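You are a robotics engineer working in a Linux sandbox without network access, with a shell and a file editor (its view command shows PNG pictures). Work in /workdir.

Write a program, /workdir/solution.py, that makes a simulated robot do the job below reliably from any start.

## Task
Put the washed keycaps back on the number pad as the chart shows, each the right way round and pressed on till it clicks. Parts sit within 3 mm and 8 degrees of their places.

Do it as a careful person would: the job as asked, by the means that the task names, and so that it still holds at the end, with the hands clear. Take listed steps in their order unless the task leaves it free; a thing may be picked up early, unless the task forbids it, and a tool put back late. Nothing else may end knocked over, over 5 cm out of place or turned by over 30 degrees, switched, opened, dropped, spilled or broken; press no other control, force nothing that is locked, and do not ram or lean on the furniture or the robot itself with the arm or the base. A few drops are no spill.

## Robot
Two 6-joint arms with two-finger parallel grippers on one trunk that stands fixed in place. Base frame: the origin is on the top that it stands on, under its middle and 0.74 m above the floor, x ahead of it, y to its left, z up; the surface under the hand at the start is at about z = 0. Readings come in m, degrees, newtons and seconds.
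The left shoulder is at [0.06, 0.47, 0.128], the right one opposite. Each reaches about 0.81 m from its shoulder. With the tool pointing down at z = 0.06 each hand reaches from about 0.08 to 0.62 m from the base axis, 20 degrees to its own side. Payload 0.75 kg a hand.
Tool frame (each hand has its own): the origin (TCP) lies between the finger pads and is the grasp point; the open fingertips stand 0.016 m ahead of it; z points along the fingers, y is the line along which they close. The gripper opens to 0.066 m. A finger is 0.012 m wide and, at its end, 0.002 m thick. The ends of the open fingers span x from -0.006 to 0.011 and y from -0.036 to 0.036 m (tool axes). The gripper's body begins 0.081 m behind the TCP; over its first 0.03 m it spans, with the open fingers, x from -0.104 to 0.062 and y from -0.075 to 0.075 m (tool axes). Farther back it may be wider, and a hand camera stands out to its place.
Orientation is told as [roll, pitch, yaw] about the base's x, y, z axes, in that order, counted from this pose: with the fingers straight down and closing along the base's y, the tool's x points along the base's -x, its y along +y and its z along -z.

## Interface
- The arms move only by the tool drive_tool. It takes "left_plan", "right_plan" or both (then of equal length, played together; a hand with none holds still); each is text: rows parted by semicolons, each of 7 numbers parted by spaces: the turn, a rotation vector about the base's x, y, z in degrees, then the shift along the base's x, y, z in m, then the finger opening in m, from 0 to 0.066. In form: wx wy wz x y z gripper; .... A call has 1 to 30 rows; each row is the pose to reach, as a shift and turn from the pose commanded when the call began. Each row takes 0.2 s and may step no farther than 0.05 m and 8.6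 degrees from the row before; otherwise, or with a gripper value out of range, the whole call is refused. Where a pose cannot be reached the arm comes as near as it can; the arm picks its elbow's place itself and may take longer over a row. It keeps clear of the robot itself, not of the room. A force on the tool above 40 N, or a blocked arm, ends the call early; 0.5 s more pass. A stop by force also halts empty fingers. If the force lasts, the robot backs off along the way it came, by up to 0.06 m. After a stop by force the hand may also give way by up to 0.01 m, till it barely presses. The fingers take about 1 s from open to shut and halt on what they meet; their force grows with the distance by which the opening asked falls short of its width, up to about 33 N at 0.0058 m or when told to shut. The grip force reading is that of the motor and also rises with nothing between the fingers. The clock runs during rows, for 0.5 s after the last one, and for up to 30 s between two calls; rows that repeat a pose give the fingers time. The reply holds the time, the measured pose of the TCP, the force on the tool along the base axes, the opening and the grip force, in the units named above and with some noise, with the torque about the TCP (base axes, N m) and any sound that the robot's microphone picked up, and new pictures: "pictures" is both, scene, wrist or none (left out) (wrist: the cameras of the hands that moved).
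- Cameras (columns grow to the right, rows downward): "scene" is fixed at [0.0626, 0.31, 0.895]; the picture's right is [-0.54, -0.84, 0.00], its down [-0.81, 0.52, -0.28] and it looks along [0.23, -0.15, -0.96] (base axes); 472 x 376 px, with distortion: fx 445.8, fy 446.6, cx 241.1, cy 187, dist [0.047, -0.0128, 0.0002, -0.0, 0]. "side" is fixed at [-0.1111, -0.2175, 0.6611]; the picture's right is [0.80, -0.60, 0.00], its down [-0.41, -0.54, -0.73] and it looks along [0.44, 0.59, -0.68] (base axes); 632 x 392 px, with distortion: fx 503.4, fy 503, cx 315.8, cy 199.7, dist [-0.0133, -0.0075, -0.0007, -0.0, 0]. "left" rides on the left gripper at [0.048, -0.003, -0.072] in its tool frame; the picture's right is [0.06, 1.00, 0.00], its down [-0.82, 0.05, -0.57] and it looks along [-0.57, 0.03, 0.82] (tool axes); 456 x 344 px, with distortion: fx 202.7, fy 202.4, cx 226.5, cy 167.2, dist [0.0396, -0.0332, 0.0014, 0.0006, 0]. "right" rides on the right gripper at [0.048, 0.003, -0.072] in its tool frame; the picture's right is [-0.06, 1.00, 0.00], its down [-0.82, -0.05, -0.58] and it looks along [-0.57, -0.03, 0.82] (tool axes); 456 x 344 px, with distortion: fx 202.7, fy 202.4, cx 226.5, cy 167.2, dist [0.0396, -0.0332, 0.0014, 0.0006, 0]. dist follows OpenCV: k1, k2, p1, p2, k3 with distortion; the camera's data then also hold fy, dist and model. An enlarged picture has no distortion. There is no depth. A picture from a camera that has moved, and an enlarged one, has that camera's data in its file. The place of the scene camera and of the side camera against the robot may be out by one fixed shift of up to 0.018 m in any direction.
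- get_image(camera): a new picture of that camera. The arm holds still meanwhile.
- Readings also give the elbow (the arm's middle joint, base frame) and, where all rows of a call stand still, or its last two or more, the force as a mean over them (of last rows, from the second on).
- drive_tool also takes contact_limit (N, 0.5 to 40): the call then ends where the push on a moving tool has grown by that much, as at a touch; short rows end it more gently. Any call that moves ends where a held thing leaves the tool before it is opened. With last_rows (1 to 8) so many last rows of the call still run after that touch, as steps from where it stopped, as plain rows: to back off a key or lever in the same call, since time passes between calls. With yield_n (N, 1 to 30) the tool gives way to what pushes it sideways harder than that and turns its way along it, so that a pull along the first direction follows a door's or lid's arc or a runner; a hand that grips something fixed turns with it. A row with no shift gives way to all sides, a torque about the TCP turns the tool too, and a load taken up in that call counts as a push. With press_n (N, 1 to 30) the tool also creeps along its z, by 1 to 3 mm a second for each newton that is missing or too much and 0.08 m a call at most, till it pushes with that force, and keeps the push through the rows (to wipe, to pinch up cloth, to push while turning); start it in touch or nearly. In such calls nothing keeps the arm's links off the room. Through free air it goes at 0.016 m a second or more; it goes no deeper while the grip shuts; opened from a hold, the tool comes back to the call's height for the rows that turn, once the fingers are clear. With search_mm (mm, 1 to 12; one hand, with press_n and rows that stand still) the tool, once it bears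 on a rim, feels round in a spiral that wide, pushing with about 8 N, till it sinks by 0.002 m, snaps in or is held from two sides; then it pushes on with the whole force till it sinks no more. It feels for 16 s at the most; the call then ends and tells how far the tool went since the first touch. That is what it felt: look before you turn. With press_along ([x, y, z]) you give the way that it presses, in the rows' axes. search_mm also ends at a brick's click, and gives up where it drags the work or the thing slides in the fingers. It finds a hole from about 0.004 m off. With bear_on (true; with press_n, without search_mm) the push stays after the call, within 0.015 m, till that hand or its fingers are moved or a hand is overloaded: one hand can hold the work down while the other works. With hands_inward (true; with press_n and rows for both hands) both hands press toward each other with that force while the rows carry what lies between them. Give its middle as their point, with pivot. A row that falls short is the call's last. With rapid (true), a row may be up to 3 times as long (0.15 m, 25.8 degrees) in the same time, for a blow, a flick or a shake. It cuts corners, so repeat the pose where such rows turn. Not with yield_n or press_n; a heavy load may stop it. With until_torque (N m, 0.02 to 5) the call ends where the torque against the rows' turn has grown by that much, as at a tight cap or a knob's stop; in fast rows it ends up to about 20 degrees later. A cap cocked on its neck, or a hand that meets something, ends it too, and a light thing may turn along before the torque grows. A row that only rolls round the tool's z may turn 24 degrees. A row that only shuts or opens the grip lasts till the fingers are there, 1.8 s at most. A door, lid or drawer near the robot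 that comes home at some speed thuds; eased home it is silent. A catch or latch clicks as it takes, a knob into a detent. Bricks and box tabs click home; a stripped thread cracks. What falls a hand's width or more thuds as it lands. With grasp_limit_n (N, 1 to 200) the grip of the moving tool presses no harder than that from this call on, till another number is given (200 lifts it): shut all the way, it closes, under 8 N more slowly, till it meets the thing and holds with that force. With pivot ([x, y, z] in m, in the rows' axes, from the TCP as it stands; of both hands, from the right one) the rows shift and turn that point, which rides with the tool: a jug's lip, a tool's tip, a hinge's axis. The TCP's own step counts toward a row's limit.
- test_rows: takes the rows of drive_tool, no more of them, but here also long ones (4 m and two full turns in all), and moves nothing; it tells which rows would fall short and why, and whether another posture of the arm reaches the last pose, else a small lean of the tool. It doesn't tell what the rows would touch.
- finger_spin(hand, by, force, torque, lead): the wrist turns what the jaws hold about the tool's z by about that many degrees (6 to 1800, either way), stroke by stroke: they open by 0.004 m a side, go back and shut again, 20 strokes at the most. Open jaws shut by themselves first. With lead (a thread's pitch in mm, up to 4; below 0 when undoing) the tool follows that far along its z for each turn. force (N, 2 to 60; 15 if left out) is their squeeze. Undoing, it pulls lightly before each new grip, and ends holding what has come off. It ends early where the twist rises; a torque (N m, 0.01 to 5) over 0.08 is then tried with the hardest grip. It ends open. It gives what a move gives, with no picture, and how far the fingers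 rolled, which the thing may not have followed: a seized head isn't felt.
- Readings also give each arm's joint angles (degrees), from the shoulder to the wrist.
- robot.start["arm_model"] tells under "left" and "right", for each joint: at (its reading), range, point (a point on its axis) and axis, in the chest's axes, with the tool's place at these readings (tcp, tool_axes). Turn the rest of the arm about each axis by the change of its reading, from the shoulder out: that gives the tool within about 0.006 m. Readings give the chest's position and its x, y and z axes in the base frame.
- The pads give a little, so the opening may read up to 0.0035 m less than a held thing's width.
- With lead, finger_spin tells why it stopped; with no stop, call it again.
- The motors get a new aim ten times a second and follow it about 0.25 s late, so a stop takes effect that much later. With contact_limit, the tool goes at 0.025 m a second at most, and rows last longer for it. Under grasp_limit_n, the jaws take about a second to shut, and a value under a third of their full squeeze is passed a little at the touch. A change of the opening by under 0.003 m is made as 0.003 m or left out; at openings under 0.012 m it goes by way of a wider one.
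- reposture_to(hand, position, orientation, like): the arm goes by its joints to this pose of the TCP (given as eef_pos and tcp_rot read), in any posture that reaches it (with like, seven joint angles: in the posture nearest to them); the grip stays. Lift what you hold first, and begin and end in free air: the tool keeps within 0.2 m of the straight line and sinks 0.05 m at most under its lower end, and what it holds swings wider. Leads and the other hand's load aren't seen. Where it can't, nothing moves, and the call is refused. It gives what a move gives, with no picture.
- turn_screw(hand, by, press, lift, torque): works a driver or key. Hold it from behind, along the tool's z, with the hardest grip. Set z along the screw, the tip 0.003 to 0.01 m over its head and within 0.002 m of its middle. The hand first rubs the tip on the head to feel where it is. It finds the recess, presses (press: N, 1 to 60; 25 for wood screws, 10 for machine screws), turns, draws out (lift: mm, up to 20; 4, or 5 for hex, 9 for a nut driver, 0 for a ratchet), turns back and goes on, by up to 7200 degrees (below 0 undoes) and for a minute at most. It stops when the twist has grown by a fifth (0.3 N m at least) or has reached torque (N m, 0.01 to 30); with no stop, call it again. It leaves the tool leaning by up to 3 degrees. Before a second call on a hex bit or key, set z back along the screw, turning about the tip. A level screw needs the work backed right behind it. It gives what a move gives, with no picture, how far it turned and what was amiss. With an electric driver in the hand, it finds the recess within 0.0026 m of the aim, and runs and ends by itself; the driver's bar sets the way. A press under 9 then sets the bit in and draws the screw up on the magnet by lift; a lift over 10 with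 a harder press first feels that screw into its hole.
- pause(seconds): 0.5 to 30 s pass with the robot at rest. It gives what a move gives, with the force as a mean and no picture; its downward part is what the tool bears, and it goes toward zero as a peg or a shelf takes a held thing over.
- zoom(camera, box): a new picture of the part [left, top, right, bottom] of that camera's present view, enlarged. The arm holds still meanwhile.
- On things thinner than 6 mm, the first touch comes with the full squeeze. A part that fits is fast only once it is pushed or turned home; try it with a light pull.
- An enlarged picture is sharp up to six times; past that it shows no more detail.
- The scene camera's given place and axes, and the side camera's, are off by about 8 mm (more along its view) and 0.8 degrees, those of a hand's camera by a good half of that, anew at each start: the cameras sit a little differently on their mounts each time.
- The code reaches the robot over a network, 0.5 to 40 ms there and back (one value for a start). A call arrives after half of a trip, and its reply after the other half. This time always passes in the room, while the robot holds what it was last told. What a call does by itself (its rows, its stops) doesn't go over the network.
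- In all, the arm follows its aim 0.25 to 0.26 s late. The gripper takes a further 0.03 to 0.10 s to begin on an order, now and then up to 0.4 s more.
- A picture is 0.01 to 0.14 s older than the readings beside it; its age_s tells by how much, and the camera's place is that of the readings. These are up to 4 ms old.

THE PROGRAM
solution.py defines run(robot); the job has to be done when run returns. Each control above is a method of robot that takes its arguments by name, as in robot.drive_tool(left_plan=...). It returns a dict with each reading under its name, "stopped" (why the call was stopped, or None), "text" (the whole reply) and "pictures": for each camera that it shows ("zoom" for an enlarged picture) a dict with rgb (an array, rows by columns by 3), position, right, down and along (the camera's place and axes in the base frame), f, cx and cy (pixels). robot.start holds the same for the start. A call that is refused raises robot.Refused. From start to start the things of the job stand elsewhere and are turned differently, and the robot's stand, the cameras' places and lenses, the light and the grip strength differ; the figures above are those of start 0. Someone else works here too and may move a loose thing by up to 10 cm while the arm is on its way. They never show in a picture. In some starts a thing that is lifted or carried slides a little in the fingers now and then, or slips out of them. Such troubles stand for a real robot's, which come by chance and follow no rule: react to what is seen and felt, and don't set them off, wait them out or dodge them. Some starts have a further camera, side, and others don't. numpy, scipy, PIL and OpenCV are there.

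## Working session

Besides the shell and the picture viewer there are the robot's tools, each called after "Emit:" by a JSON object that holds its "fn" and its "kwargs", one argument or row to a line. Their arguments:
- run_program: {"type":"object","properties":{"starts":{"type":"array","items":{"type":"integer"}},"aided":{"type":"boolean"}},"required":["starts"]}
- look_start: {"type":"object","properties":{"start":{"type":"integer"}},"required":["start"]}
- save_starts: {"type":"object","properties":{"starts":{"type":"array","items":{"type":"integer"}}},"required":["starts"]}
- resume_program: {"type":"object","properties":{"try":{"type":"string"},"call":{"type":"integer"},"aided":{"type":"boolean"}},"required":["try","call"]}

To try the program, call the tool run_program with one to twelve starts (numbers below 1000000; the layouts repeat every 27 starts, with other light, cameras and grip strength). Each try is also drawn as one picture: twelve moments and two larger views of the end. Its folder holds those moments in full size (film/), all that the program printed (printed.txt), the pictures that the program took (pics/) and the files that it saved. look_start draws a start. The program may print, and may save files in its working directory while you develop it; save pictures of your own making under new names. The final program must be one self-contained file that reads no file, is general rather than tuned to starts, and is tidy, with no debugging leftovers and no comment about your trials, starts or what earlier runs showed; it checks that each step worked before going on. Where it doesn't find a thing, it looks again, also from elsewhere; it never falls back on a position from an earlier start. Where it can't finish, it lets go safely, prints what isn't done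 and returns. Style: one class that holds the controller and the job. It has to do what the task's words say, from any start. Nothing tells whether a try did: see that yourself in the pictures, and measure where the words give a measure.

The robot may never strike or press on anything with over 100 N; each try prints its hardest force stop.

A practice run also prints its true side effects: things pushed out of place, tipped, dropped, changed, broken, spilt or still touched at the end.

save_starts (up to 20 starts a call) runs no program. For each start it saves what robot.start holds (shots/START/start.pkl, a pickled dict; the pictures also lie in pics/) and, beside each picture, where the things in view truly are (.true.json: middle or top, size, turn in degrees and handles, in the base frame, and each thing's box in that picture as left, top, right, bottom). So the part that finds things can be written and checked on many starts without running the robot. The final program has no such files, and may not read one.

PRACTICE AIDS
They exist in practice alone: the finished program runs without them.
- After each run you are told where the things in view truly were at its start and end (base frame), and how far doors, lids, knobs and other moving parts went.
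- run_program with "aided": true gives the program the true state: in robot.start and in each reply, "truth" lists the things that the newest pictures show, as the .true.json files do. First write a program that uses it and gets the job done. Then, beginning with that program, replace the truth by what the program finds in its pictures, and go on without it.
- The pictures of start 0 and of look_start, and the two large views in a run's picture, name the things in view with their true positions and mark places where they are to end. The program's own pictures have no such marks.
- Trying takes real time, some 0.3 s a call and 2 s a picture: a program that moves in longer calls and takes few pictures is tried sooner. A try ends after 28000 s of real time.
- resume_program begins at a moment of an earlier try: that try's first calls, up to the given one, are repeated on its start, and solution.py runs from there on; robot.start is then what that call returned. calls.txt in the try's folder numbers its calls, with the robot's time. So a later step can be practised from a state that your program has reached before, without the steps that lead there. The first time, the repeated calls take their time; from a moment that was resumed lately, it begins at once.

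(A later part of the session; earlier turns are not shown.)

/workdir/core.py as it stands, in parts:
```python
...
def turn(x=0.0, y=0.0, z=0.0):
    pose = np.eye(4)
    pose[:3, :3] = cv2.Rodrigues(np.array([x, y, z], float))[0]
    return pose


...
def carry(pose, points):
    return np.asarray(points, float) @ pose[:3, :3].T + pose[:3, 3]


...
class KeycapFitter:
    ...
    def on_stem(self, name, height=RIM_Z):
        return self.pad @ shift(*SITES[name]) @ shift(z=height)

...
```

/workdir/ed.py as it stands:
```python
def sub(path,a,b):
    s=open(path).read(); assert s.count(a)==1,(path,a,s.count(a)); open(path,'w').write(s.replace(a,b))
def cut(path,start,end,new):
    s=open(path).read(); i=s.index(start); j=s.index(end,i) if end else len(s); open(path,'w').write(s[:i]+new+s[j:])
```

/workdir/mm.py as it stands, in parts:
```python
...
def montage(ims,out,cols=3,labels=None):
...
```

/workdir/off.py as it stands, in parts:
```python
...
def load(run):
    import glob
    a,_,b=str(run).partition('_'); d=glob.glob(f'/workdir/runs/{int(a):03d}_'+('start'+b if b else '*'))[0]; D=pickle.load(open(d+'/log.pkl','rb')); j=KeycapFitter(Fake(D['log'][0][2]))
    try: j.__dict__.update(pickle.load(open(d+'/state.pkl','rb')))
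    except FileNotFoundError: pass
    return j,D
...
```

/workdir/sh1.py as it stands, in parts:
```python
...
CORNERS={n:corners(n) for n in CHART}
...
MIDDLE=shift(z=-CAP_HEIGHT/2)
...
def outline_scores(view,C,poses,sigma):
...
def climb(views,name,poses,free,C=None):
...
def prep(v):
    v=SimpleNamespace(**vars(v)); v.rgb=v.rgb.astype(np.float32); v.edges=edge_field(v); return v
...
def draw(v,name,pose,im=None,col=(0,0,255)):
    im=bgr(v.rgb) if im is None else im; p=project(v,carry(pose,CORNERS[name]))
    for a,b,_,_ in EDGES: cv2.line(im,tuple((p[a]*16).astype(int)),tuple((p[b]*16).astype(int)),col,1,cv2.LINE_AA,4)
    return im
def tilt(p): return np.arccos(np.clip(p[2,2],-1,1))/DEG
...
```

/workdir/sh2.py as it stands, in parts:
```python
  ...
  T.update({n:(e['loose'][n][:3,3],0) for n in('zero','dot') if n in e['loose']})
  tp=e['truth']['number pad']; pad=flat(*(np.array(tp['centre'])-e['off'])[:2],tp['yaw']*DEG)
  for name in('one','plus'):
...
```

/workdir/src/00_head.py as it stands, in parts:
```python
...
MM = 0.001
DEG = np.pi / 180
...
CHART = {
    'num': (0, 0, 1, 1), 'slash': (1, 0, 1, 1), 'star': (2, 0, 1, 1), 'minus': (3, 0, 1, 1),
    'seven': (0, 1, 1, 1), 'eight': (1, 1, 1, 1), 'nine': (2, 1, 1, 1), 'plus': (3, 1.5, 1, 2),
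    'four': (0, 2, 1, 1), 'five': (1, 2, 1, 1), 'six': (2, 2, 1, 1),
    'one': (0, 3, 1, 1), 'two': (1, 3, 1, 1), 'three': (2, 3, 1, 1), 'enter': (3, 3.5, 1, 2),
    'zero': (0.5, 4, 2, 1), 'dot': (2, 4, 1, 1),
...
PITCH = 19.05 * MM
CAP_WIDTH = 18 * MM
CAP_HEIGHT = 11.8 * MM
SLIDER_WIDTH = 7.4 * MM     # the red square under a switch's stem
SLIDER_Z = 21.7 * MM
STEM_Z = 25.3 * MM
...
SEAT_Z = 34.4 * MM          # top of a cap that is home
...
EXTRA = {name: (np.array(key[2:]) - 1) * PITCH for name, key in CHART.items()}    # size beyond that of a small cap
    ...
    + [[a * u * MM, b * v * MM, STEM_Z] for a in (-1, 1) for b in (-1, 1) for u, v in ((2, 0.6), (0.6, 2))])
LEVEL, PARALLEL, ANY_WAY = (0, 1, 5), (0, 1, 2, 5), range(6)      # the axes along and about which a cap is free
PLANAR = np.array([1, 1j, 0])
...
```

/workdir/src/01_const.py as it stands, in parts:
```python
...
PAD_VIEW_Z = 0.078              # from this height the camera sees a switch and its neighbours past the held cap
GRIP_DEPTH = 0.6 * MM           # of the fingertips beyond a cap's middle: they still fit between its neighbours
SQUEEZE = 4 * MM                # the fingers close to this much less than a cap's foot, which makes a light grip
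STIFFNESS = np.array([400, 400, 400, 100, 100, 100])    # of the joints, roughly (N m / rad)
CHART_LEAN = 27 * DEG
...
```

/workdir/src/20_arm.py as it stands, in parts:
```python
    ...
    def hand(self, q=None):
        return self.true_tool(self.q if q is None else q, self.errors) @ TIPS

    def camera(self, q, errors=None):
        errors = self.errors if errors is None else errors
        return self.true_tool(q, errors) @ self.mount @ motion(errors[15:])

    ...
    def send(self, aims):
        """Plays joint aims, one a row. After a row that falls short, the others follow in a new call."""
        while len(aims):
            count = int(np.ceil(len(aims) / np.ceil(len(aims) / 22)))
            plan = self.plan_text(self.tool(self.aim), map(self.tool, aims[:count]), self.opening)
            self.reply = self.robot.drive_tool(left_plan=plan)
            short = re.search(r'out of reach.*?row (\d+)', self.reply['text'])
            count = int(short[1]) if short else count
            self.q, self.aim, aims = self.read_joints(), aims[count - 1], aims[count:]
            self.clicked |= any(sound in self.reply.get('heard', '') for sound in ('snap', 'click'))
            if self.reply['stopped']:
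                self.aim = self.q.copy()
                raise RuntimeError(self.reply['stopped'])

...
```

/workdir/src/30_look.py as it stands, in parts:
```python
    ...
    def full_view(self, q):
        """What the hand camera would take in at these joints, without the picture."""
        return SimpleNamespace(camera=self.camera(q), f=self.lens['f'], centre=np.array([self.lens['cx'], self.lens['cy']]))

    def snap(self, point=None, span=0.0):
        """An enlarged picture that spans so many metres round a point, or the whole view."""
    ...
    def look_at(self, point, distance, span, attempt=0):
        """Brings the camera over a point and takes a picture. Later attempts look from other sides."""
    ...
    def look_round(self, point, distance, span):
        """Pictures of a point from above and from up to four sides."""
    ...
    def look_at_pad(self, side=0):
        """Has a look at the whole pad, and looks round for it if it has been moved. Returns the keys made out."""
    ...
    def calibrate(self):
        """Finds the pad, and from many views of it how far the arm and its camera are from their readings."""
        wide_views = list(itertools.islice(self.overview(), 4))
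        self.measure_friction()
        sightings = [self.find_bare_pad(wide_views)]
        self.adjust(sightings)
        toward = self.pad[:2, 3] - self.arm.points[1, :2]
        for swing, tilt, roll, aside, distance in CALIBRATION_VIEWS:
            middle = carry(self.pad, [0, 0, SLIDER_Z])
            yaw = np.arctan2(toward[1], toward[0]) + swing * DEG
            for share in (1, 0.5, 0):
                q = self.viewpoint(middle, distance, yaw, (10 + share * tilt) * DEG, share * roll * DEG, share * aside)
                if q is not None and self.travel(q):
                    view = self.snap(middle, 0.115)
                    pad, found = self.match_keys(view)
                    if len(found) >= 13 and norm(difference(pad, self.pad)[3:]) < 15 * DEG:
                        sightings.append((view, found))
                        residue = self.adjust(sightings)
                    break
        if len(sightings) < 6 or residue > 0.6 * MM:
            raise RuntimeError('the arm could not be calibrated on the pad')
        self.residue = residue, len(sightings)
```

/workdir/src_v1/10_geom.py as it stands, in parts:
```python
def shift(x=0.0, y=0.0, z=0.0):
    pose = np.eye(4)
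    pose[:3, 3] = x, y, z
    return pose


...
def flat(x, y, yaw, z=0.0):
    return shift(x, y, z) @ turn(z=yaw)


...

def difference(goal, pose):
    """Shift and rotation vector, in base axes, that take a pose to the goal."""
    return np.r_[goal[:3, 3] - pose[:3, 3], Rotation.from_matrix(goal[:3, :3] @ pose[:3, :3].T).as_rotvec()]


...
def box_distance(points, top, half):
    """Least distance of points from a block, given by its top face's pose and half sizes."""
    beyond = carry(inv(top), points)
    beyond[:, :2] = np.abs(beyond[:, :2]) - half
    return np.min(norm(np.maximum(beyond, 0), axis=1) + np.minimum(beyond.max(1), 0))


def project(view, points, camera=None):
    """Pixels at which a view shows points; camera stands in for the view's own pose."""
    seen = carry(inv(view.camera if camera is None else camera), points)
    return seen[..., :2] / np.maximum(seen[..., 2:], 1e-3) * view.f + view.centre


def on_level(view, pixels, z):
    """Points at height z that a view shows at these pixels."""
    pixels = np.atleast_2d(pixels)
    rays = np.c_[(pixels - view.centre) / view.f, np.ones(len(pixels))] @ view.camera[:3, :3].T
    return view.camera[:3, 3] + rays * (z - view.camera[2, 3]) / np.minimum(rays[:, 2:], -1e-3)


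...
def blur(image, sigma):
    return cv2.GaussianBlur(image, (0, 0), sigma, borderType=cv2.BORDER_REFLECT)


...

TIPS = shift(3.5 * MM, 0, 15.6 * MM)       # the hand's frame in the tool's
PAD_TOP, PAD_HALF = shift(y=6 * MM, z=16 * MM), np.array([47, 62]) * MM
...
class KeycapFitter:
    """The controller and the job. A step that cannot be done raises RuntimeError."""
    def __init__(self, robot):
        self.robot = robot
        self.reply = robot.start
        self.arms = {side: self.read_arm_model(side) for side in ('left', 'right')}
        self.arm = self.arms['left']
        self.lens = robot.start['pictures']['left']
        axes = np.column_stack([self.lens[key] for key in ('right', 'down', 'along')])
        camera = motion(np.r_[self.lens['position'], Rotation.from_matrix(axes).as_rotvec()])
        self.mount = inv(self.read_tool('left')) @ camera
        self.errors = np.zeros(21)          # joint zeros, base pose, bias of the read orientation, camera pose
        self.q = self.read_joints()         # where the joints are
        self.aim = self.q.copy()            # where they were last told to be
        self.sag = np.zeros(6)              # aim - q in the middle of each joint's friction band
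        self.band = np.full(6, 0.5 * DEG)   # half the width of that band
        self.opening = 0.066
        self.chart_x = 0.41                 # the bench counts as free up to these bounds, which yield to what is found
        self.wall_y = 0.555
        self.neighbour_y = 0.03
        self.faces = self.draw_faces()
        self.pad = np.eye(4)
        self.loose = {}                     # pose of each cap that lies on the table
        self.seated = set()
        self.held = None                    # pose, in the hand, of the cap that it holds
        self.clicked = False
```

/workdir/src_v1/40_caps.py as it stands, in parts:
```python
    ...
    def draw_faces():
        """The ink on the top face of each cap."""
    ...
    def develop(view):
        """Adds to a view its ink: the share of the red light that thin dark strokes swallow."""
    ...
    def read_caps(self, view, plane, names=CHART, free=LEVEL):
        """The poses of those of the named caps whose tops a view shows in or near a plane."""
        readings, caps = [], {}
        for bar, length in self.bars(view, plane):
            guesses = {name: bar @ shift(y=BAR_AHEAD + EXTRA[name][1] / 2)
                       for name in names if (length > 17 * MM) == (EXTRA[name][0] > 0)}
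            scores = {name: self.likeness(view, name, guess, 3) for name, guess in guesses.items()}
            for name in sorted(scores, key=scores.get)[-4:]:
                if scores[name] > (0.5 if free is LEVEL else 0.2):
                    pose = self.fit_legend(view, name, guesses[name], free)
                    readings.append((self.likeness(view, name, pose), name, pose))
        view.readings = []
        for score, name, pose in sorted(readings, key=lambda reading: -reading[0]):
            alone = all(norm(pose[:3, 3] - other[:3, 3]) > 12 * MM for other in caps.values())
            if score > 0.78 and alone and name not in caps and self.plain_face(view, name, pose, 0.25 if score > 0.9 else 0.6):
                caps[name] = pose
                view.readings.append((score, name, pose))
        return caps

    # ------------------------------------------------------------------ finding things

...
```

View /workdir/pics/v.png

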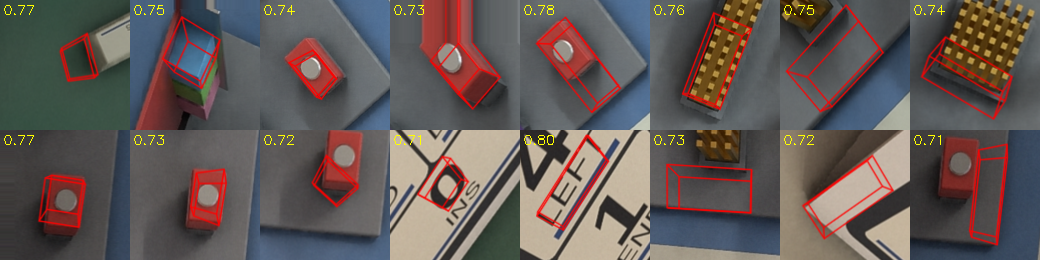

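```bash
cd /workdir && cat > sh3.py <<'E'
from sh1 import *
import sh1
def attitudes(name,step=22.5):
    out=[]
    for t in np.arange(0,181,20):
        n=max(1,round(360/step*np.sin(t*DEG)))
        for az in np.arange(n)*360/n:
            for spin in np.arange(0,180 if EXTRA[name].any() else 90,step*(.67 if t in(0,180) else 1)): out.append(turn(z=az*DEG)@turn(x=t*DEG)@turn(z=spin*DEG)@inv(MIDDLE))
    return np.array(out)
def general(views,name,places,sigma=1.5*MM,keep=60):
    pool=[];S=[]
    for a in attitudes(name):
        P=np.repeat(a[None],len(places),0); P[:,:3,3]+=places; s=np.zeros(len(P))
        for v in views:
            s=s+outline_scores(v,CORNERS[name],P,sigma); k=np.argsort(-s)[:max(20,len(s)//5)]; P,s=P[k],s[k]
        pool+=list(P); S+=list(s)
    out=[]
    for k in np.argsort(S)[::-1]:
        c=(pool[k]@MIDDLE)[:3,3]
        if sum(norm(c-q)<8*MM for q,_ in out)<8: out.append((c,pool[k]))
        if len(out)==keep: break
    return climb(views,name,np.array([p for _,p in out]),ANY_WAY)
import functools
_b=blur; cache={}
def cblur(im,s):
    k=(id(im),s)
    if im.ndim==3 and im.shape[2]==2:
        if k not in cache: cache[k]=(im,_b(im,s))
        return cache[k][1]
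    return _b(im,s)
sh1.blur=cblur
ims=[];lab=[]
for s,i,n in((5,1,'six'),(5,0,'enter'),(6,0,'five'),(6,1,'plus'),(7,0,'enter')):
    e=pickle.load(open(f'runs/021_start{s}/sets.pkl','rb'))[i]; V=[prep(v) for v in e['views']]; t=time.time()
    off=np.array(e['truth']['number pad']['centre'])-carry(e['pad'],[0,.006,.011])
    G=np.array(list(itertools.product(np.arange(-56,57,4),np.arange(-64,77,4),np.arange(21,44,4))))*MM
    for m in e['seated']: G=G[~((np.abs(G-SITES[m])[:,:2]<EXTRA[m]/2+11*MM).all(1)&(G[:,2]<36*MM))]
    sc,P=general(V,n,carry(e['pad'],G)); got=[]; print(s,i,n,len(G),len(attitudes(n)),'%.0fs'%(time.time()-t)); im=None
    for a,p in zip(sc,P):
        c=(p@MIDDLE)[:3,3]
        if all(norm(c-g)>.008 for g in got) and len(got)<4:
            got.append(c); m=min((m for m in CHART if m in e['truth']),key=lambda m:norm(e['truth'][m]['centre']-off-c))
            print('   %.2f'%a,round(tilt(p)),m,e['truth'][m]['tilt'],((e['truth'][m]['centre']-off-c)/MM).round(1))
            if len(got)<3: im=draw(V[0],n,p,im,[(0,0,255),(255,255,0)][len(got)-1])
    ims.append(im[20:330,70:400]); lab.append(n)
montage(ims,'pics/v.png',3,lab)
E
python3 sh3.py
```

```text
5 1 six 5628 372 5s
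   0.81 3 six 0 [-0.9  0.5  0. ]
   0.69 147 seven 0 [60.1 11.5 12.8]
   0.68 7 seven 0 [-0.3 -0.1 -3. ]
   0.67 160 eight 0 [34.8 -2.5  9.1]
5 0 enter 5628 744 11s
   0.88 2 enter 0 [-0.1  0.7  0.4]
   0.76 167 eight 0 [-9.3 -2.5  5.9]
   0.71 172 seven 0 [11.1  4.8 -1. ]
   0.71 147 eight 0 [34.6  8.6 11.9]
6 0 five 5528 372 6s
   0.82 63 five 65 [-0.3 -0.3  0.1]
   0.81 7 six 0 [-0.1 -0.3  0.8]
   0.63 163 num 0 [ 3.8  0.5 -6.1]
   0.62 144 five 65 [45.6  8.  11.1]
6 1 plus 5428 744 11s
   0.90 2 plus 1 [-0.1 -0.4  0.7]
   0.69 160 seven 0 [11.8  1.6  0.7]
   0.68 160 seven 0 [27.3  4.  12.1]
   0.64 166 eight 0 [24.9 19.7 15.2]
7 0 enter 5648 744 11s
   0.91 21 enter 20 [-0.4 -0.2  0.3]
   0.74 162 enter 20 [ 2.4 -1.2  8.5]
   0.68 155 slash 0 [ 8.9 -1.7 -2.5]
   0.67 159 seven 0 [ 8.  -2.4  6.6]
```

View /workdir/pics/v.png

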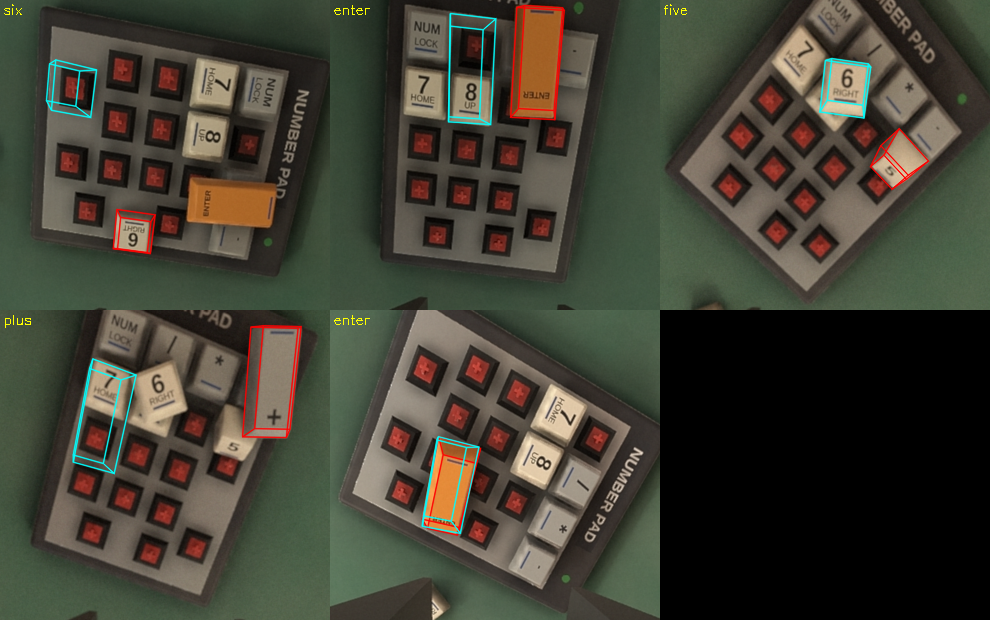

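```bash
cd /workdir && python3 - <<'E'
from ed import *
sub('src/00_head.py',"CAP_WIDTH = 18 * MM\n","CAP_WIDTH = 18 * MM\nTOP_WIDTH = 13.7 * MM\n")
sub('src/00_head.py',"LEVEL, PARALLEL,","""CORNERS = {name: np.array([[*(width + extra) / 2 * signs, z] for width, z in ((CAP_WIDTH, -CAP_HEIGHT), (TOP_WIDTH, 0))
                           for signs in ((1, 1), (-1, 1), (-1, -1), (1, -1))]) for name, extra in EXTRA.items()}
FACES = np.array([(i, (i + 1) % 4, i + 4) for i in range(4)] + [(2, 1, 0), (4, 5, 6)])      # three corners of each
EDGES = np.array([edge for i, j in ((0, 1), (1, 2), (2, 3), (3, 0))                         # two corners and two faces
                  for edge in ((i, j, i, 4), (i + 4, j + 4, i, 5), (j, j + 4, i, j))])
LEVEL, PARALLEL,""")
cut('src/01_const.py',"GRIP_DEPTH =","STIFFNESS","""GRIP_DEPTH = 4.9 * MM           # of the fingertips under a cap's top
WEDGE_DEPTH = 6.8 * MM          # any deeper, they would wedge between the cap and its neighbour
SQUEEZE = 5 * MM                # the fingers close to this much less than a cap's foot, which makes a light grip
BLURS = np.array([1.4, 0.9, 0.6, 0.4]) * MM     # of the edges, while an outline is fitted to them
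""")
sub('src/10_geom.py',"TIPS = shift(","MIDDLE = shift(z=-CAP_HEIGHT / 2)          # of a cap, in its frame\nTIPS = shift(")
sub('src/10_geom.py',"def difference(",'''def tilt_of(pose):
    return np.arccos(np.clip(pose[2, 2], -1, 1))


def difference(''')
cut('src/10_geom.py',"        self.loose = {}","    # -----","""        self.loose = {}                     # pose of each cap that lies about
        self.fallen = set()                 # those of them that are known by their outline alone
        self.last_seen = {}                 # where each cap was last
        self.seated = set()
        self.clicked = set()                # the caps that have been heard to click on
        self.name = None                    # of the cap that is being worked on
        self.held = None                    # its pose in the hand, while it is held
        self.failed_grips = []
        self.random = np.random.default_rng(0)

""")
sub('src/20_arm.py',"""            self.clicked |= any(sound in self.reply.get('heard', '') for sound in ('snap', 'click'))
""","""            if re.search('snap|click', self.reply.get('heard', '')):
                self.clicked.add(self.name)
            if self.held is not None:
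                self.last_seen[self.name] = self.hand()[:3, 3]
""")
cut('src/40_caps.py',"    # ------------------------------------------------------------------ finding things",None,'''    # ------------------------------------------------------------------ caps that have fallen

    @staticmethod
    def edge_fields(view):
        """The edges in a view at each blur: pairs of numbers whose angle is twice that of the slope of the light."""
        light = blur(np.log(view.rgb + 15), max(0.25 * MM / view.pixel, 0.7))
        slope = (cv2.Sobel(light, -1, 1, 0) + 1j * cv2.Sobel(light, -1, 0, 1)) * max(0.35 * MM / view.pixel, 1)
        doubled = np.mean(slope ** 2, axis=2)
        reach = int(1.2 * MM / view.pixel) * 2 + 1
        doubled /= np.sqrt(np.abs(doubled) * cv2.dilate(np.abs(doubled), np.ones((reach, reach), np.uint8))) + 0.015
        field = np.dstack([doubled.real, doubled.imag]).astype(np.float32)
        return {sigma: blur(field, sigma / view.pixel) * float(np.hypot(1, sigma / (0.35 * MM))) for sigma in BLURS}

    @staticmethod
    def outline_scores(view, name, middles, sigma):
        """How plainly a view shows the edges of a cap, for many poses of its middle: 1 at best."""
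        corners = carry(inv(MIDDLE), CORNERS[name]) @ middles[:, :3, :3].transpose(0, 2, 1) + middles[:, None, :3, 3]
        pixels = (project(view, corners) @ [1, 1j]).astype(np.complex64)
        a, b, c = pixels[:, FACES].transpose(2, 0, 1)
        facing = ((b - a) * np.conj(c - a)).imag > 0
        start, run = pixels[:, EDGES[:, 0]], pixels[:, EDGES[:, 1]] - pixels[:, EDGES[:, 0]]
        weights = np.array([0, 1, 0.6])[facing[:, EDGES[:, 2:]].sum(2)] * np.abs(run)
        samples = (start[..., None] + run[..., None] * np.linspace(0.1, 0.9, 6, dtype=np.float32)).reshape(len(run), -1)
        found = cv2.remap(view.edges[sigma], samples.real.copy(), samples.imag.copy(), cv2.INTER_LINEAR)
        along = -(found.view(np.complex64).reshape(*run.shape, -1) * np.exp(-2j * np.angle(run))[..., None]).real
        return np.sum(weights * np.tanh(2 * along).mean(2), axis=1) / weights.sum(1)

    @staticmethod
    def resting_poses(name):
        """Poses of the middle of a cap that lies on the table at the origin: on its side, or upside down."""
        poses = []
        for tilt, turns in ((np.arctan2(2 * CAP_HEIGHT, TOP_WIDTH - CAP_WIDTH), 24), (np.pi, 12)):
            lying = turn(y=tilt) if EXTRA[name][1] else turn(x=tilt)
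            height = -carry(lying @ inv(MIDDLE), CORNERS[name])[:, 2].min()
            poses += [flat(0, 0, 15 * DEG * k, height) @ lying for k in range(turns)]
        return poses

    @staticmethod
    def any_poses(name):
        """Poses at the origin, turned every way that makes a difference to the cap's outline."""
        return [turn(z=azimuth) @ turn(x=tilt) @ turn(z=spin) for tilt in np.linspace(0, np.pi, 10)
                for azimuth in np.linspace(0, 2 * np.pi, max(1, round(16 * np.sin(tilt))), endpoint=False)
                for spin in np.arange(8 if EXTRA[name].any() else 4) * np.pi / 8]

    def rough_outlines(self, views, name, places, poses):
        """Tries each pose at each place, view after view with fewer of them, and keeps the best few of each spot."""
        rated, kept = [], []
        for pose, some in itertools.product(poses, np.array_split(places, len(places) // 10000 + 1)):
            middles, scores = np.repeat([pose], len(some), axis=0), np.zeros(len(some))
            middles[:, :3, 3] += some
            for view in views:
                scores += self.outline_scores(view, name, middles, BLURS[0])
                best = np.argsort(-scores)[:max(20, len(scores) // 5)]
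                middles, scores = middles[best], scores[best]
            rated += zip(scores[:100], middles)
        for _, middle in sorted(rated, key=lambda entry: -entry[0])[:2000]:
            if len(kept) < 60 and sum(norm((middle - other)[:3, 3]) < 8 * MM for other in kept) < 4 + 2 * len(views):
                kept.append(middle)
        return np.array(kept)

    def fit_outlines(self, views, name, places, poses, free):
        """Scores and poses at which the views may show a cap, the best first."""
        if not len(views) or not len(places):
            return []
        for view in views:
            view.edges = self.edge_fields(view)
        middles = self.rough_outlines(views, name, places, poses)
        for sigma in np.repeat(BLURS, len(free)):
            steps = self.random.normal(0, 1.1 * sigma / np.sqrt(len(free)), (30 * len(middles), 6))
            steps[::30] = 0
            steps *= np.isin(range(6), free)
            trials = np.repeat(middles, 30, axis=0)
            trials[:, :3, 3] += steps[:, :3]
            trials[:, :3, :3] = Rotation.from_rotvec(steps[:, 3:] / (10 * MM)).as_matrix() @ trials[:, :3, :3]
            scores = np.mean([self.outline_scores(view, name, trials, sigma) for view in views], axis=0).reshape(-1, 30)
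            middles = trials[30 * np.arange(len(scores)) + scores.argmax(1)]
        fits = []
        for score, middle in sorted(zip(scores.max(1), middles), key=lambda entry: -entry[0]):
            pose = middle @ inv(MIDDLE)
            if all(norm((pose - other)[:3, 3]) > 15 * MM for _, other in fits) and self.could_be(views[0], name, pose):
                fits.append((score, pose))
        return fits

    def could_be(self, view, name, pose):
        """Whether there is room for a cap at a pose, and the view shows its colour there."""
        inner = carry(pose @ MIDDLE, 0.75 * carry(inv(MIDDLE), CORNERS[name]))
        mask = np.zeros(view.rgb.shape[:2], np.uint8)
        cv2.fillConvexPoly(mask, cv2.convexHull(np.round(project(view, inner)).astype(np.int32)), 1)
        red, green, blue = np.log(blur(view.rgb, 1)[mask > 0] + 10).T
        matches = red - blue > 0.5 if name == 'enter' else np.hypot(red - green - 0.03, green - blue - 0.03) < 0.27
        return self.room_at(name, np.vstack([inner, inner.mean(0)])) > 0 and matches.sum() > 0.88 * len(matches)

    def room_at(self, name, points):
        """Least distance of points from the pad's body and from all caps but one."""
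        caps = {other: self.on_stem(other, SEAT_Z) for other in self.seated} | self.loose
        blocks = [(pose, (CAP_WIDTH - 1 * MM + EXTRA[other]) / 2) for other, pose in caps.items() if other != name]
        return min(box_distance(points, *block) for block in blocks + [(self.pad @ PAD_TOP, PAD_HALF)])

    def examine(self, name, guess):
        """Looks closely and from several sides at what may be a fallen cap, and records it if it is one."""
        middle = (guess @ MIDDLE)[:3, 3]
        views = self.look_round(middle, 0.19, 0.075)
        places = middle + np.array(list(itertools.product(range(-6, 7, 3), repeat=3))) * MM
        fits = self.fit_outlines(views, name, places, self.any_poses(name), ANY_WAY)
        if fits and fits[0][0] > 0.48 + 0.3 / len(views):
            self.loose[name], self.last_seen[name] = fits[0][1], middle
            self.fallen.add(name)

    # ------------------------------------------------------------------ finding things

    def note_caps(self, view):
        """Records the caps that a view shows upright on the table."""
        for name, pose in self.read_caps(view, shift(z=CAP_HEIGHT)).items():
            if name not in self.seated and box_distance(pose[None, :3, 3], self.pad @ PAD_TOP, PAD_HALF) > 0:
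                self.loose[name], self.last_seen[name] = pose, pose[:3, 3]
                self.fallen.discard(name)
                self.chart_x = max(self.chart_x, pose[0, 3] + 0.018)
                self.wall_y = max(self.wall_y, pose[1, 3] + 0.05)
                self.neighbour_y = min(self.neighbour_y, pose[1, 3] - 0.03)

    def suspects(self, view, name):
        """Scores and poses of what may be a cap that has tumbled on the table: it makes edges that run several ways."""
        field = self.edge_fields(view)[BLURS[-1]]
        size = (6 * MM + EXTRA[name].max() / 3) / view.pixel
        busy = blur(norm(field, axis=2), size) - norm(blur(field, size), axis=2)
        step = round(2 * MM / view.pixel)
        places = on_level(view, step * np.argwhere(busy[::step, ::step] > np.median(busy) + 0.015)[:, ::-1], 8 * MM)
        places = places[np.any(np.abs(carry(inv(self.pad @ PAD_TOP), places)[:, :2]) > PAD_HALF, axis=1)]
        fits = self.fit_outlines([view], name, places * [1, 1, 0], self.resting_poses(name), LEVEL)
        return [(score, pose) for score, pose in fits if score > 0.6]

    def in_sight(self, point):
        """Whether the camera has a good view of a point from where it is."""
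        view = self.full_view(self.q)
        ray = point - view.camera[:3, 3]
        column, row = (project(view, point) - view.centre) / view.f
        margin = 0.06 / norm(ray)
        return (abs(column) < 1.1 - margin and -0.8 + margin < row < -0.2 - margin
                and norm(ray) < 0.45 and ray[2] < -0.75 * norm(ray))

    def sweep(self, near, side=0):
        """Pictures of the bench, tile by tile outward from a place, taken as they are asked for."""
        tiles = [np.array([near[0] + 0.1 * i, near[1] + 0.1 * j, CAP_HEIGHT])
                 for i, j in sorted(itertools.product(range(-7, 8), repeat=2), key=norm)]
        tiles = [tile for tile in tiles if -0.03 < tile[0] < 0.56 and -0.16 < tile[1] < 0.6
                 and 0.05 < norm(tile[:2] - self.arm.points[1, :2]) < 0.75]
        taken = 0
        while tiles:
            taken += 1
            index = next((i for i, tile in enumerate(tiles[:3 * taken - 2]) if self.in_sight(tile)), None)
            tile = tiles.pop(index or 0)
            view = self.look_at(tile, 0.34, 0.15, side) if index is None else self.snap(tile, 0.15)
            if view:
                self.note_caps(view)
                yield view

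    def search_table(self, name, side):
        """Looks over the bench till a cap is found. Faint signs of it are followed up last."""
        faint = []
        for view in self.sweep(self.last_seen.get(name, self.pad[:3, 3]) + 0.04 * side, side):
            for score, pose in [] if name in self.loose else self.suspects(view, name):
                if score < 0.8:
                    faint.append((score, pose))
                elif name not in self.loose:
                    self.examine(name, pose)
            if name in self.loose:
                return
        for _, pose in sorted(faint, key=lambda entry: -entry[0])[:5]:
            if name not in self.loose:
                self.examine(name, pose)

    def search_pad(self, name):
        """Looks for a cap that has come to lie on the pad or leans on it."""
        self.look_at_pad()
        views = self.look_round(carry(self.pad, [0, 6 * MM, STEM_Z]), 0.23, 0.16)
        grid = np.array(list(itertools.product(range(-56, 57, 4), range(-64, 77, 4), range(9, 44, 4)))) * MM
        places = np.array([place for place in carry(self.pad, grid) if 3 * MM < self.room_at(name, [place]) < 20 * MM])
        for score, pose in self.fit_outlines(views, name, places, self.any_poses(name), ANY_WAY)[:2]:
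            if score > 0.62 and name not in self.loose:
                self.examine(name, pose)

    def find(self, name):
        """Tells whether a cap's place is known, after a search if need be."""
        last = self.last_seen.get(name, np.zeros(3))
        over_pad = last[2] > 0.02 and norm(last[:2] - self.pad[:2, 3]) < 0.13
        for side in range(2):
            if name not in self.loose and (over_pad or side):
                self.search_pad(name)
            if name not in self.loose:
                self.search_table(name, side)
        return name in self.loose
''')
sub('src/40_caps.py',"        view.readings = []\n","")
sub('src/40_caps.py',"                view.readings.append((score, name, pose))\n","")
sub('src/30_look.py',"        self.residue = residue, len(sightings)\n","")
E
sh build.sh
cat > ev3.py <<'E'
from off import *
def prep(v):
    v=SimpleNamespace(**vars(v)); v.rgb=v.rgb.astype(np.float32); return v
def ctl(e,pad=None):
    j=KeycapFitter.__new__(KeycapFitter); j.pad=e['pad'] if pad is None else pad; j.seated=set(e['seated']); j.loose={}; j.random=np.random.default_rng(0); j.fallen=set(); j.last_seen={}; j.faces=j.draw_faces(); j.chart_x=j.wall_y=j.neighbour_y=0; return j
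def tpad(e): tp=e['truth']['number pad']; return flat(*(np.array(tp['centre'])-e['off'])[:2],tp['yaw']*DEG)@shift(y=-.006)
def mid(p): return (p@MIDDLE)[:3,3]
what=sys.argv[1]
if 'c' in what:
  for s in (8,9):
    for e in pickle.load(open(f'runs/034_start{s}/sets.pkl','rb'))[2:]:
        j=ctl(e,tpad(e)); n=e['name']; V=[prep(v) for v in e['views']]; t=time.time(); out=[]
        for d in(np.array([.002,.001,0]),np.array([.016,-.012,0])):
            places = e['point']+d + np.array(list(itertools.product(range(-6, 7, 3), repeat=3))) * MM
            f=j.fit_outlines(V,n,places,j.any_poses(n),ANY_WAY)
            out+=['%.2f %d %s'%(a,tilt_of(p)/DEG,((mid(p)-e['point'])/MM).round(1)) for a,p in f[:1]]
        print(s,n,e['truth'][n]['tilt'],len(V),out,'%.1fs'%(time.time()-t))
if 'p' in what:
  for r,i,n in(('021_start5',1,'six'),('021_start5',0,'enter'),('021_start6',0,'five'),('021_start6',1,'plus'),('021_start7',0,'enter'),('034_start8',1,'one'),('034_start8',1,'plus'),('021_start7',0,'one'),('021_start7',0,'zero')):
    e=pickle.load(open(f'runs/{r}/sets.pkl','rb'))[i]; V=[prep(v) for v in e['views']]; t=time.time(); j=ctl(e)
    off=np.array(e['truth']['number pad']['centre'])-carry(e['pad'],[0,.006,.011])
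    j.look_at_pad=lambda:0; j.look_round=lambda *a:V; j.examine=lambda *a:0; fo=j.fit_outlines; F=[]
    j.fit_outlines=lambda *a:F.extend(fo(*a)) or F
    j.search_pad(n); out=[]
    for a,p in F[:3]:
        m=min((m for m in CHART if m in e['truth']),key=lambda m:norm(e['truth'][m]['centre']-off-mid(p)))
        out.append('%.2f %d (%s %d %.1fmm)'%(a,tilt_of(p)/DEG,m,e['truth'][m]['tilt'],norm(e['truth'][m]['centre']-off-mid(p))/MM))
    print(r,n,out,'%.0fs'%(time.time()-t))
if 't' in what:
 for s in (8,9):
  e=pickle.load(open(f'runs/034_start{s}/sets.pkl','rb'))[0]; j=ctl(e,tpad(e))
  T={n:(np.array(t['centre'])-e['off'],t['tilt']) for n,t in e['truth'].items() if n in CHART and t['tilt']>20}
  for name in('one','plus','enter'):
    res=[];t=time.time()
    for i,v in enumerate(e['views']):
        v=j.develop(prep(v)); j.note_caps(v); j.loose.pop(name,0)
        for a,p in j.suspects(v,name):
            c=mid(p); n=min(T,key=lambda n:norm((T[n][0]-c)[:2])); d=norm((T[n][0]-c)[:2])
            res.append((a,n if d<.008 else ('~'+n if d<.022 else '-'),round(tilt_of(p)/DEG),i,p))
    print(s,name,'%.1fs per tile'%((time.time()-t)/46),[n+' '+' '.join('%.2f'%a for a,m,k,_,_ in res if m==n) for n in T if EXTRA[n].any()==EXTRA[name].any()])
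    print('    false',' '.join('%.2f'%r[0] for r in sorted([r for r in res if r[1]=='-'],key=lambda r:-r[0])[:8]))
E
python3 ev3.py cpt
```

```text
Traceback (most recent call last):
  File "<stdin>", line 20, in <module>
  File "/workdir/ed.py", line 4, in cut
    s=open(path).read(); i=s.index(start); j=s.index(end,i) if end else len(s); open(path,'w').write(s[:i]+new+s[j:])
                                             ~~~~~~~^^^^^^^
ValueError: substring not found
Traceback (most recent call last):
  File "/workdir/ev3.py", line 15, in <module>
    f=j.fit_outlines(V,n,places,j.any_poses(n),ANY_WAY)
      ^^^^^^^^^^^^^^
AttributeError: 'KeycapFitter' object has no attribute 'fit_outlines'
```

```bash
cd /tmp/bash_jobs.$UID/ && ls -t | head -3 | while read d; do ls -la $d; done; grep -l "def rough_outlines" -r /tmp 2>/dev/null | head
```

```text
total 16
drwx------ 2 agent agent 4096 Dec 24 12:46 .
drwx------ 3 agent agent 4096 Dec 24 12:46 ..
-rw-r--r-- 1 agent agent    5 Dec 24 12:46 pid
-rw-r--r-- 1 agent agent    0 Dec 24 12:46 stderr
-rw-r--r-- 1 agent agent    0 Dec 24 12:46 stdout
-rw-r--r-- 1 agent agent  312 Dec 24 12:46 waiter
```

```bash
cd /workdir && cat > src/45_find.py <<'E'
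    # ------------------------------------------------------------------ caps that have fallen

    @staticmethod
    def edge_fields(view):
        """The edges in a view at each blur: pairs of numbers whose angle is twice that of the slope of the light."""
        light = blur(np.log(view.rgb + 15), max(0.25 * MM / view.pixel, 0.7))
        slope = (cv2.Sobel(light, -1, 1, 0) + 1j * cv2.Sobel(light, -1, 0, 1)) * max(0.35 * MM / view.pixel, 1)
        doubled = np.mean(slope ** 2, axis=2)
        reach = int(1.2 * MM / view.pixel) * 2 + 1
        doubled /= np.sqrt(np.abs(doubled) * cv2.dilate(np.abs(doubled), np.ones((reach, reach), np.uint8))) + 0.015
        field = np.dstack([doubled.real, doubled.imag]).astype(np.float32)
        return {sigma: blur(field, sigma / view.pixel) * float(np.hypot(1, sigma / (0.35 * MM))) for sigma in BLURS}

    @staticmethod
    def outline_scores(view, name, middles, sigma):
        """How plainly a view shows the edges of a cap, for many poses of its middle: 1 at best."""
        corners = carry(inv(MIDDLE), CORNERS[name]) @ middles[:, :3, :3].transpose(0, 2, 1) + middles[:, None, :3, 3]
        pixels = (project(view, corners) @ [1, 1j]).astype(np.complex64)
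        a, b, c = pixels[:, FACES].transpose(2, 0, 1)
        facing = ((b - a) * np.conj(c - a)).imag > 0
        start, run = pixels[:, EDGES[:, 0]], pixels[:, EDGES[:, 1]] - pixels[:, EDGES[:, 0]]
        weights = np.array([0, 1, 0.6])[facing[:, EDGES[:, 2:]].sum(2)] * np.abs(run)
        samples = (start[..., None] + run[..., None] * np.linspace(0.1, 0.9, 6, dtype=np.float32)).reshape(len(run), -1)
        found = cv2.remap(view.edges[sigma], samples.real.copy(), samples.imag.copy(), cv2.INTER_LINEAR)
        along = -(found.view(np.complex64).reshape(*run.shape, -1) * np.exp(-2j * np.angle(run))[..., None]).real
        return np.sum(weights * np.tanh(2 * along).mean(2), axis=1) / weights.sum(1)

    @staticmethod
    def resting_poses(name):
        """Poses of the middle of a cap that lies on the table at the origin: on its side, or upside down."""
        poses = []
        for tilt, turns in ((np.arctan2(2 * CAP_HEIGHT, TOP_WIDTH - CAP_WIDTH), 24), (np.pi, 12)):
            lying = turn(y=tilt) if EXTRA[name][1] else turn(x=tilt)
            height = -carry(lying @ inv(MIDDLE), CORNERS[name])[:, 2].min()
            poses += [flat(0, 0, 15 * DEG * k, height) @ lying for k in range(turns)]
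        return poses

    @staticmethod
    def any_poses(name):
        """Poses at the origin, turned every way that makes a difference to the cap's outline."""
        return [turn(z=azimuth) @ turn(x=tilt) @ turn(z=spin) for tilt in np.linspace(0, np.pi, 10)
                for azimuth in np.linspace(0, 2 * np.pi, max(1, round(16 * np.sin(tilt))), endpoint=False)
                for spin in np.arange(8 if EXTRA[name].any() else 4) * np.pi / 8]

    def rough_outlines(self, views, name, places, poses):
        """Tries each pose at each place, view after view with fewer of them, and keeps the best few of each spot."""
        rated, kept = [], []
        for pose, some in itertools.product(poses, np.array_split(places, len(places) // 10000 + 1)):
            middles, scores = np.repeat([pose], len(some), axis=0), np.zeros(len(some))
            middles[:, :3, 3] += some
            for view in views:
                scores += self.outline_scores(view, name, middles, BLURS[0])
                best = np.argsort(-scores)[:max(20, len(scores) // 5)]
                middles, scores = middles[best], scores[best]
            rated += zip(scores[:100], middles)
        for _, middle in sorted(rated, key=lambda entry: -entry[0])[:2000]:
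            if len(kept) < 60 and sum(norm((middle - other)[:3, 3]) < 8 * MM for other in kept) < 4 + 2 * len(views):
                kept.append(middle)
        return np.array(kept)

    def fit_outlines(self, views, name, places, poses, free):
        """Scores and poses at which the views may show a cap, the best first."""
        if not len(views) or not len(places):
            return []
        for view in views:
            view.edges = self.edge_fields(view)
        middles = self.rough_outlines(views, name, places, poses)
        for sigma in np.repeat(BLURS, len(free)):
            steps = self.random.normal(0, 1.1 * sigma / np.sqrt(len(free)), (30 * len(middles), 6))
            steps[::30] = 0
            steps *= np.isin(range(6), free)
            trials = np.repeat(middles, 30, axis=0)
            trials[:, :3, 3] += steps[:, :3]
            trials[:, :3, :3] = Rotation.from_rotvec(steps[:, 3:] / (10 * MM)).as_matrix() @ trials[:, :3, :3]
            scores = np.mean([self.outline_scores(view, name, trials, sigma) for view in views], axis=0).reshape(-1, 30)
            middles = trials[30 * np.arange(len(scores)) + scores.argmax(1)]
        fits = []
        for score, middle in sorted(zip(scores.max(1), middles), key=lambda entry: -entry[0]):
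            pose = middle @ inv(MIDDLE)
            if all(norm((pose - other)[:3, 3]) > 15 * MM for _, other in fits) and self.could_be(views[0], name, pose):
                fits.append((score, pose))
        return fits

    def could_be(self, view, name, pose):
        """Whether there is room for a cap at a pose, and the view shows its colour there."""
        inner = carry(pose @ MIDDLE, 0.75 * carry(inv(MIDDLE), CORNERS[name]))
        mask = np.zeros(view.rgb.shape[:2], np.uint8)
        cv2.fillConvexPoly(mask, cv2.convexHull(np.round(project(view, inner)).astype(np.int32)), 1)
        red, green, blue = np.log(blur(view.rgb, 1)[mask > 0] + 10).T
        matches = red - blue > 0.5 if name == 'enter' else np.hypot(red - green - 0.03, green - blue - 0.03) < 0.27
        return self.room_at(name, np.vstack([inner, inner.mean(0)])) > 0 and matches.sum() > 0.88 * len(matches)

    def room_at(self, name, points):
        """Least distance of points from the pad's body and from all caps but one."""
        caps = {other: self.on_stem(other, SEAT_Z) for other in self.seated} | self.loose
        blocks = [(pose, (CAP_WIDTH - 1 * MM + EXTRA[other]) / 2) for other, pose in caps.items() if other != name]
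        return min(box_distance(points, *block) for block in blocks + [(self.pad @ PAD_TOP, PAD_HALF)])

    def examine(self, name, guess):
        """Looks closely and from several sides at what may be a fallen cap, and records it if it is one."""
        middle = (guess @ MIDDLE)[:3, 3]
        views = self.look_round(middle, 0.19, 0.075)
        places = middle + np.array(list(itertools.product(range(-6, 7, 3), repeat=3))) * MM
        fits = self.fit_outlines(views, name, places, self.any_poses(name), ANY_WAY)
        if fits and fits[0][0] > 0.48 + 0.3 / len(views):
            self.loose[name], self.last_seen[name] = fits[0][1], middle
            self.fallen.add(name)

    # ------------------------------------------------------------------ finding things

    def note_caps(self, view):
        """Records the caps that a view shows upright on the table."""
        for name, pose in self.read_caps(view, shift(z=CAP_HEIGHT)).items():
            if name not in self.seated and box_distance(pose[None, :3, 3], self.pad @ PAD_TOP, PAD_HALF) > 0:
                self.loose[name], self.last_seen[name] = pose, pose[:3, 3]
                self.fallen.discard(name)
                self.chart_x = max(self.chart_x, pose[0, 3] + 0.018)
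                self.wall_y = max(self.wall_y, pose[1, 3] + 0.05)
                self.neighbour_y = min(self.neighbour_y, pose[1, 3] - 0.03)

    def suspects(self, view, name):
        """Scores and poses of what may be a cap that has tumbled on the table: it makes edges that run several ways."""
        field = self.edge_fields(view)[BLURS[-1]]
        size = (6 * MM + EXTRA[name].max() / 3) / view.pixel
        busy = blur(norm(field, axis=2), size) - norm(blur(field, size), axis=2)
        step = round(2 * MM / view.pixel)
        places = on_level(view, step * np.argwhere(busy[::step, ::step] > np.median(busy) + 0.015)[:, ::-1], 8 * MM)
        places = places[np.any(np.abs(carry(inv(self.pad @ PAD_TOP), places)[:, :2]) > PAD_HALF, axis=1)]
        fits = self.fit_outlines([view], name, places * [1, 1, 0], self.resting_poses(name), LEVEL)
        return [(score, pose) for score, pose in fits if score > 0.6]

    def in_sight(self, point):
        """Whether the camera has a good view of a point from where it is."""
        view = self.full_view(self.q)
        ray = point - view.camera[:3, 3]
        column, row = (project(view, point) - view.centre) / view.f
        margin = 0.06 / norm(ray)
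        return (abs(column) < 1.1 - margin and -0.8 + margin < row < -0.2 - margin
                and norm(ray) < 0.45 and ray[2] < -0.75 * norm(ray))

    def sweep(self, near, side=0):
        """Pictures of the bench, tile by tile outward from a place, taken as they are asked for."""
        tiles = [np.array([near[0] + 0.1 * i, near[1] + 0.1 * j, CAP_HEIGHT])
                 for i, j in sorted(itertools.product(range(-7, 8), repeat=2), key=norm)]
        tiles = [tile for tile in tiles if -0.03 < tile[0] < 0.56 and -0.16 < tile[1] < 0.6
                 and 0.05 < norm(tile[:2] - self.arm.points[1, :2]) < 0.75]
        taken = 0
        while tiles:
            taken += 1
            index = next((i for i, tile in enumerate(tiles[:3 * taken - 2]) if self.in_sight(tile)), None)
            tile = tiles.pop(index or 0)
            view = self.look_at(tile, 0.34, 0.15, side) if index is None else self.snap(tile, 0.15)
            if view:
                self.note_caps(view)
                yield view

    def search_table(self, name, side):
        """Looks over the bench till a cap is found. Faint signs of it are followed up last."""
        faint = []
        for view in self.sweep(self.last_seen.get(name, self.pad[:3, 3]) + 0.04 * side, side):
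            for score, pose in [] if name in self.loose else self.suspects(view, name):
                if score < 0.8:
                    faint.append((score, pose))
                elif name not in self.loose:
                    self.examine(name, pose)
            if name in self.loose:
                return
        for _, pose in sorted(faint, key=lambda entry: -entry[0])[:5]:
            if name not in self.loose:
                self.examine(name, pose)

    def search_pad(self, name):
        """Looks for a cap that has come to lie on the pad or leans on it."""
        self.look_at_pad()
        views = self.look_round(carry(self.pad, [0, 6 * MM, STEM_Z]), 0.23, 0.16)
        grid = np.array(list(itertools.product(range(-56, 57, 4), range(-64, 77, 4), range(9, 44, 4)))) * MM
        places = np.array([place for place in carry(self.pad, grid) if 3 * MM < self.room_at(name, [place]) < 20 * MM])
        for score, pose in self.fit_outlines(views, name, places, self.any_poses(name), ANY_WAY)[:2]:
            if score > 0.62 and name not in self.loose:
                self.examine(name, pose)

    def find(self, name):
        """Tells whether a cap's place is known, after a search if need be."""
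        last = self.last_seen.get(name, np.zeros(3))
        over_pad = last[2] > 0.02 and norm(last[:2] - self.pad[:2, 3]) < 0.13
        for side in range(2):
            if name not in self.loose and (over_pad or side):
                self.search_pad(name)
            if name not in self.loose:
                self.search_table(name, side)
        return name in self.loose
E
python3 - <<'E'
from ed import *
cut('src/10_geom.py',"        self.loose = {}",None,"""        self.loose = {}                     # pose of each cap that lies about
        self.fallen = set()                 # those of them that are known by their outline alone
        self.last_seen = {}                 # where each cap was last
        self.seated = set()
        self.clicked = set()                # the caps that have been heard to click on
        self.name = None                    # of the cap that is being worked on
        self.held = None                    # its pose in the hand, while it is held
        self.failed_grips = []
        self.random = np.random.default_rng(0)
""")
sub('src/20_arm.py',"""            self.clicked |= any(sound in self.reply.get('heard', '') for sound in ('snap', 'click'))
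""","""            if re.search('snap|click', self.reply.get('heard', '')):
                self.clicked.add(self.name)
            if self.held is not None:
                self.last_seen[self.name] = self.hand()[:3, 3]
""")
cut('src/40_caps.py',"    # ------------------------------------------------------------------ finding things",None,'')
sub('src/40_caps.py',"        view.readings = []\n","")
sub('src/40_caps.py',"                view.readings.append((score, name, pose))\n","")
sub('src/30_look.py',"        self.residue = residue, len(sightings)\n","")
E
sh build.sh; python3 ev3.py cpt
```

```text
8 nine 100 5 ['0.77 100 [-1.2  0.1 -0.9]', '0.40 98 [  7.6 -24.8  -9.2]'] 1.9s
8 slash 100 3 ['0.80 100 [ 0.4 -0.8 -1. ]', '0.83 99 [ 16.3 -13.3  -1.3]'] 1.3s
8 plus 100 4 ['0.83 100 [ 0.5  0.2 -0.9]', '0.46 1 [19.8 -3.8 -2.8]'] 2.2s
8 six 100 5 ['0.83 99 [ 0.5 -0.1 -0.9]'] 2.0s
9 one 100 4 ['0.75 99 [ 0.1  0.4 -0.7]', '0.88 177 [ 26.1 -17.4  -2.3]'] 1.4s
9 nine 100 5 ['0.74 99 [-0.2 -0.5 -0.7]', '0.40 81 [  9.7 -11.1  -3.8]'] 1.8s
9 enter 180 4 ['0.82 178 [-0.4  0.6 -1.1]', '0.60 160 [1.1 0.9 1.8]'] 2.2s
9 slash 100 5 ['0.73 99 [ 0.4 -0.5 -0.9]', '0.77 100 [22.7  1.  -0.7]'] 1.8s
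9 two 180 4 ['0.87 178 [-0.1  0.2 -0.5]'] 1.6s
9 num 180 5 ['0.82 178 [ 0.3 -0.9 -0.4]', '0.61 153 [ 3.3 -1.4 -3. ]'] 1.9s
9 star 100 5 ['0.79 99 [-0.4 -0.1 -0.6]'] 2.1s
021_start5 six ['0.79 1 (six 0 1.0mm)'] 7s
021_start5 enter ['0.87 3 (enter 0 0.8mm)'] 12s
021_start6 five ['0.81 63 (five 65 0.6mm)', '0.75 2 (six 0 0.5mm)'] 7s
021_start6 plus ['0.88 2 (plus 1 0.7mm)', '0.72 160 (plus 1 5.3mm)'] 12s
021_start7 enter ['0.91 21 (enter 20 0.6mm)', '0.75 170 (enter 20 7.4mm)'] 11s
034_start8 one [] 6s
034_start8 plus [] 10s
021_start7 one [] 6s
021_start7 zero [] 10s
8 one 0.3s per tile ['slash 0.90 0.79', 'nine 0.90 0.88', 'six 0.92 0.88']
    false 0.93 0.90 0.89 0.72 0.62 0.62 0.62 0.61
8 plus 0.4s per tile ['plus 0.89 0.91 0.90']
    false 0.69 0.68 0.68 0.68 0.67 0.66 0.65 0.65
8 enter 0.4s per tile ['plus ']
    false 0.91 0.81 0.68 0.68 0.63 0.62 0.60
9 one 0.4s per tile ['num 0.94 0.96 0.94', 'slash 0.68 0.79 0.73', 'star 0.84 0.60 0.87', 'nine 0.81 0.86', 'five 0.87 0.92 0.92', 'one 0.80 0.89 0.73', 'two 0.97 0.97']
    false 0.67 0.65
9 plus 0.4s per tile ['enter ']
    false 0.82 0.79 0.71 0.69 0.69 0.68 0.66 0.64
9 enter 0.4s per tile ['enter 0.83 0.89 0.89']
    false 0.69 0.65
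```

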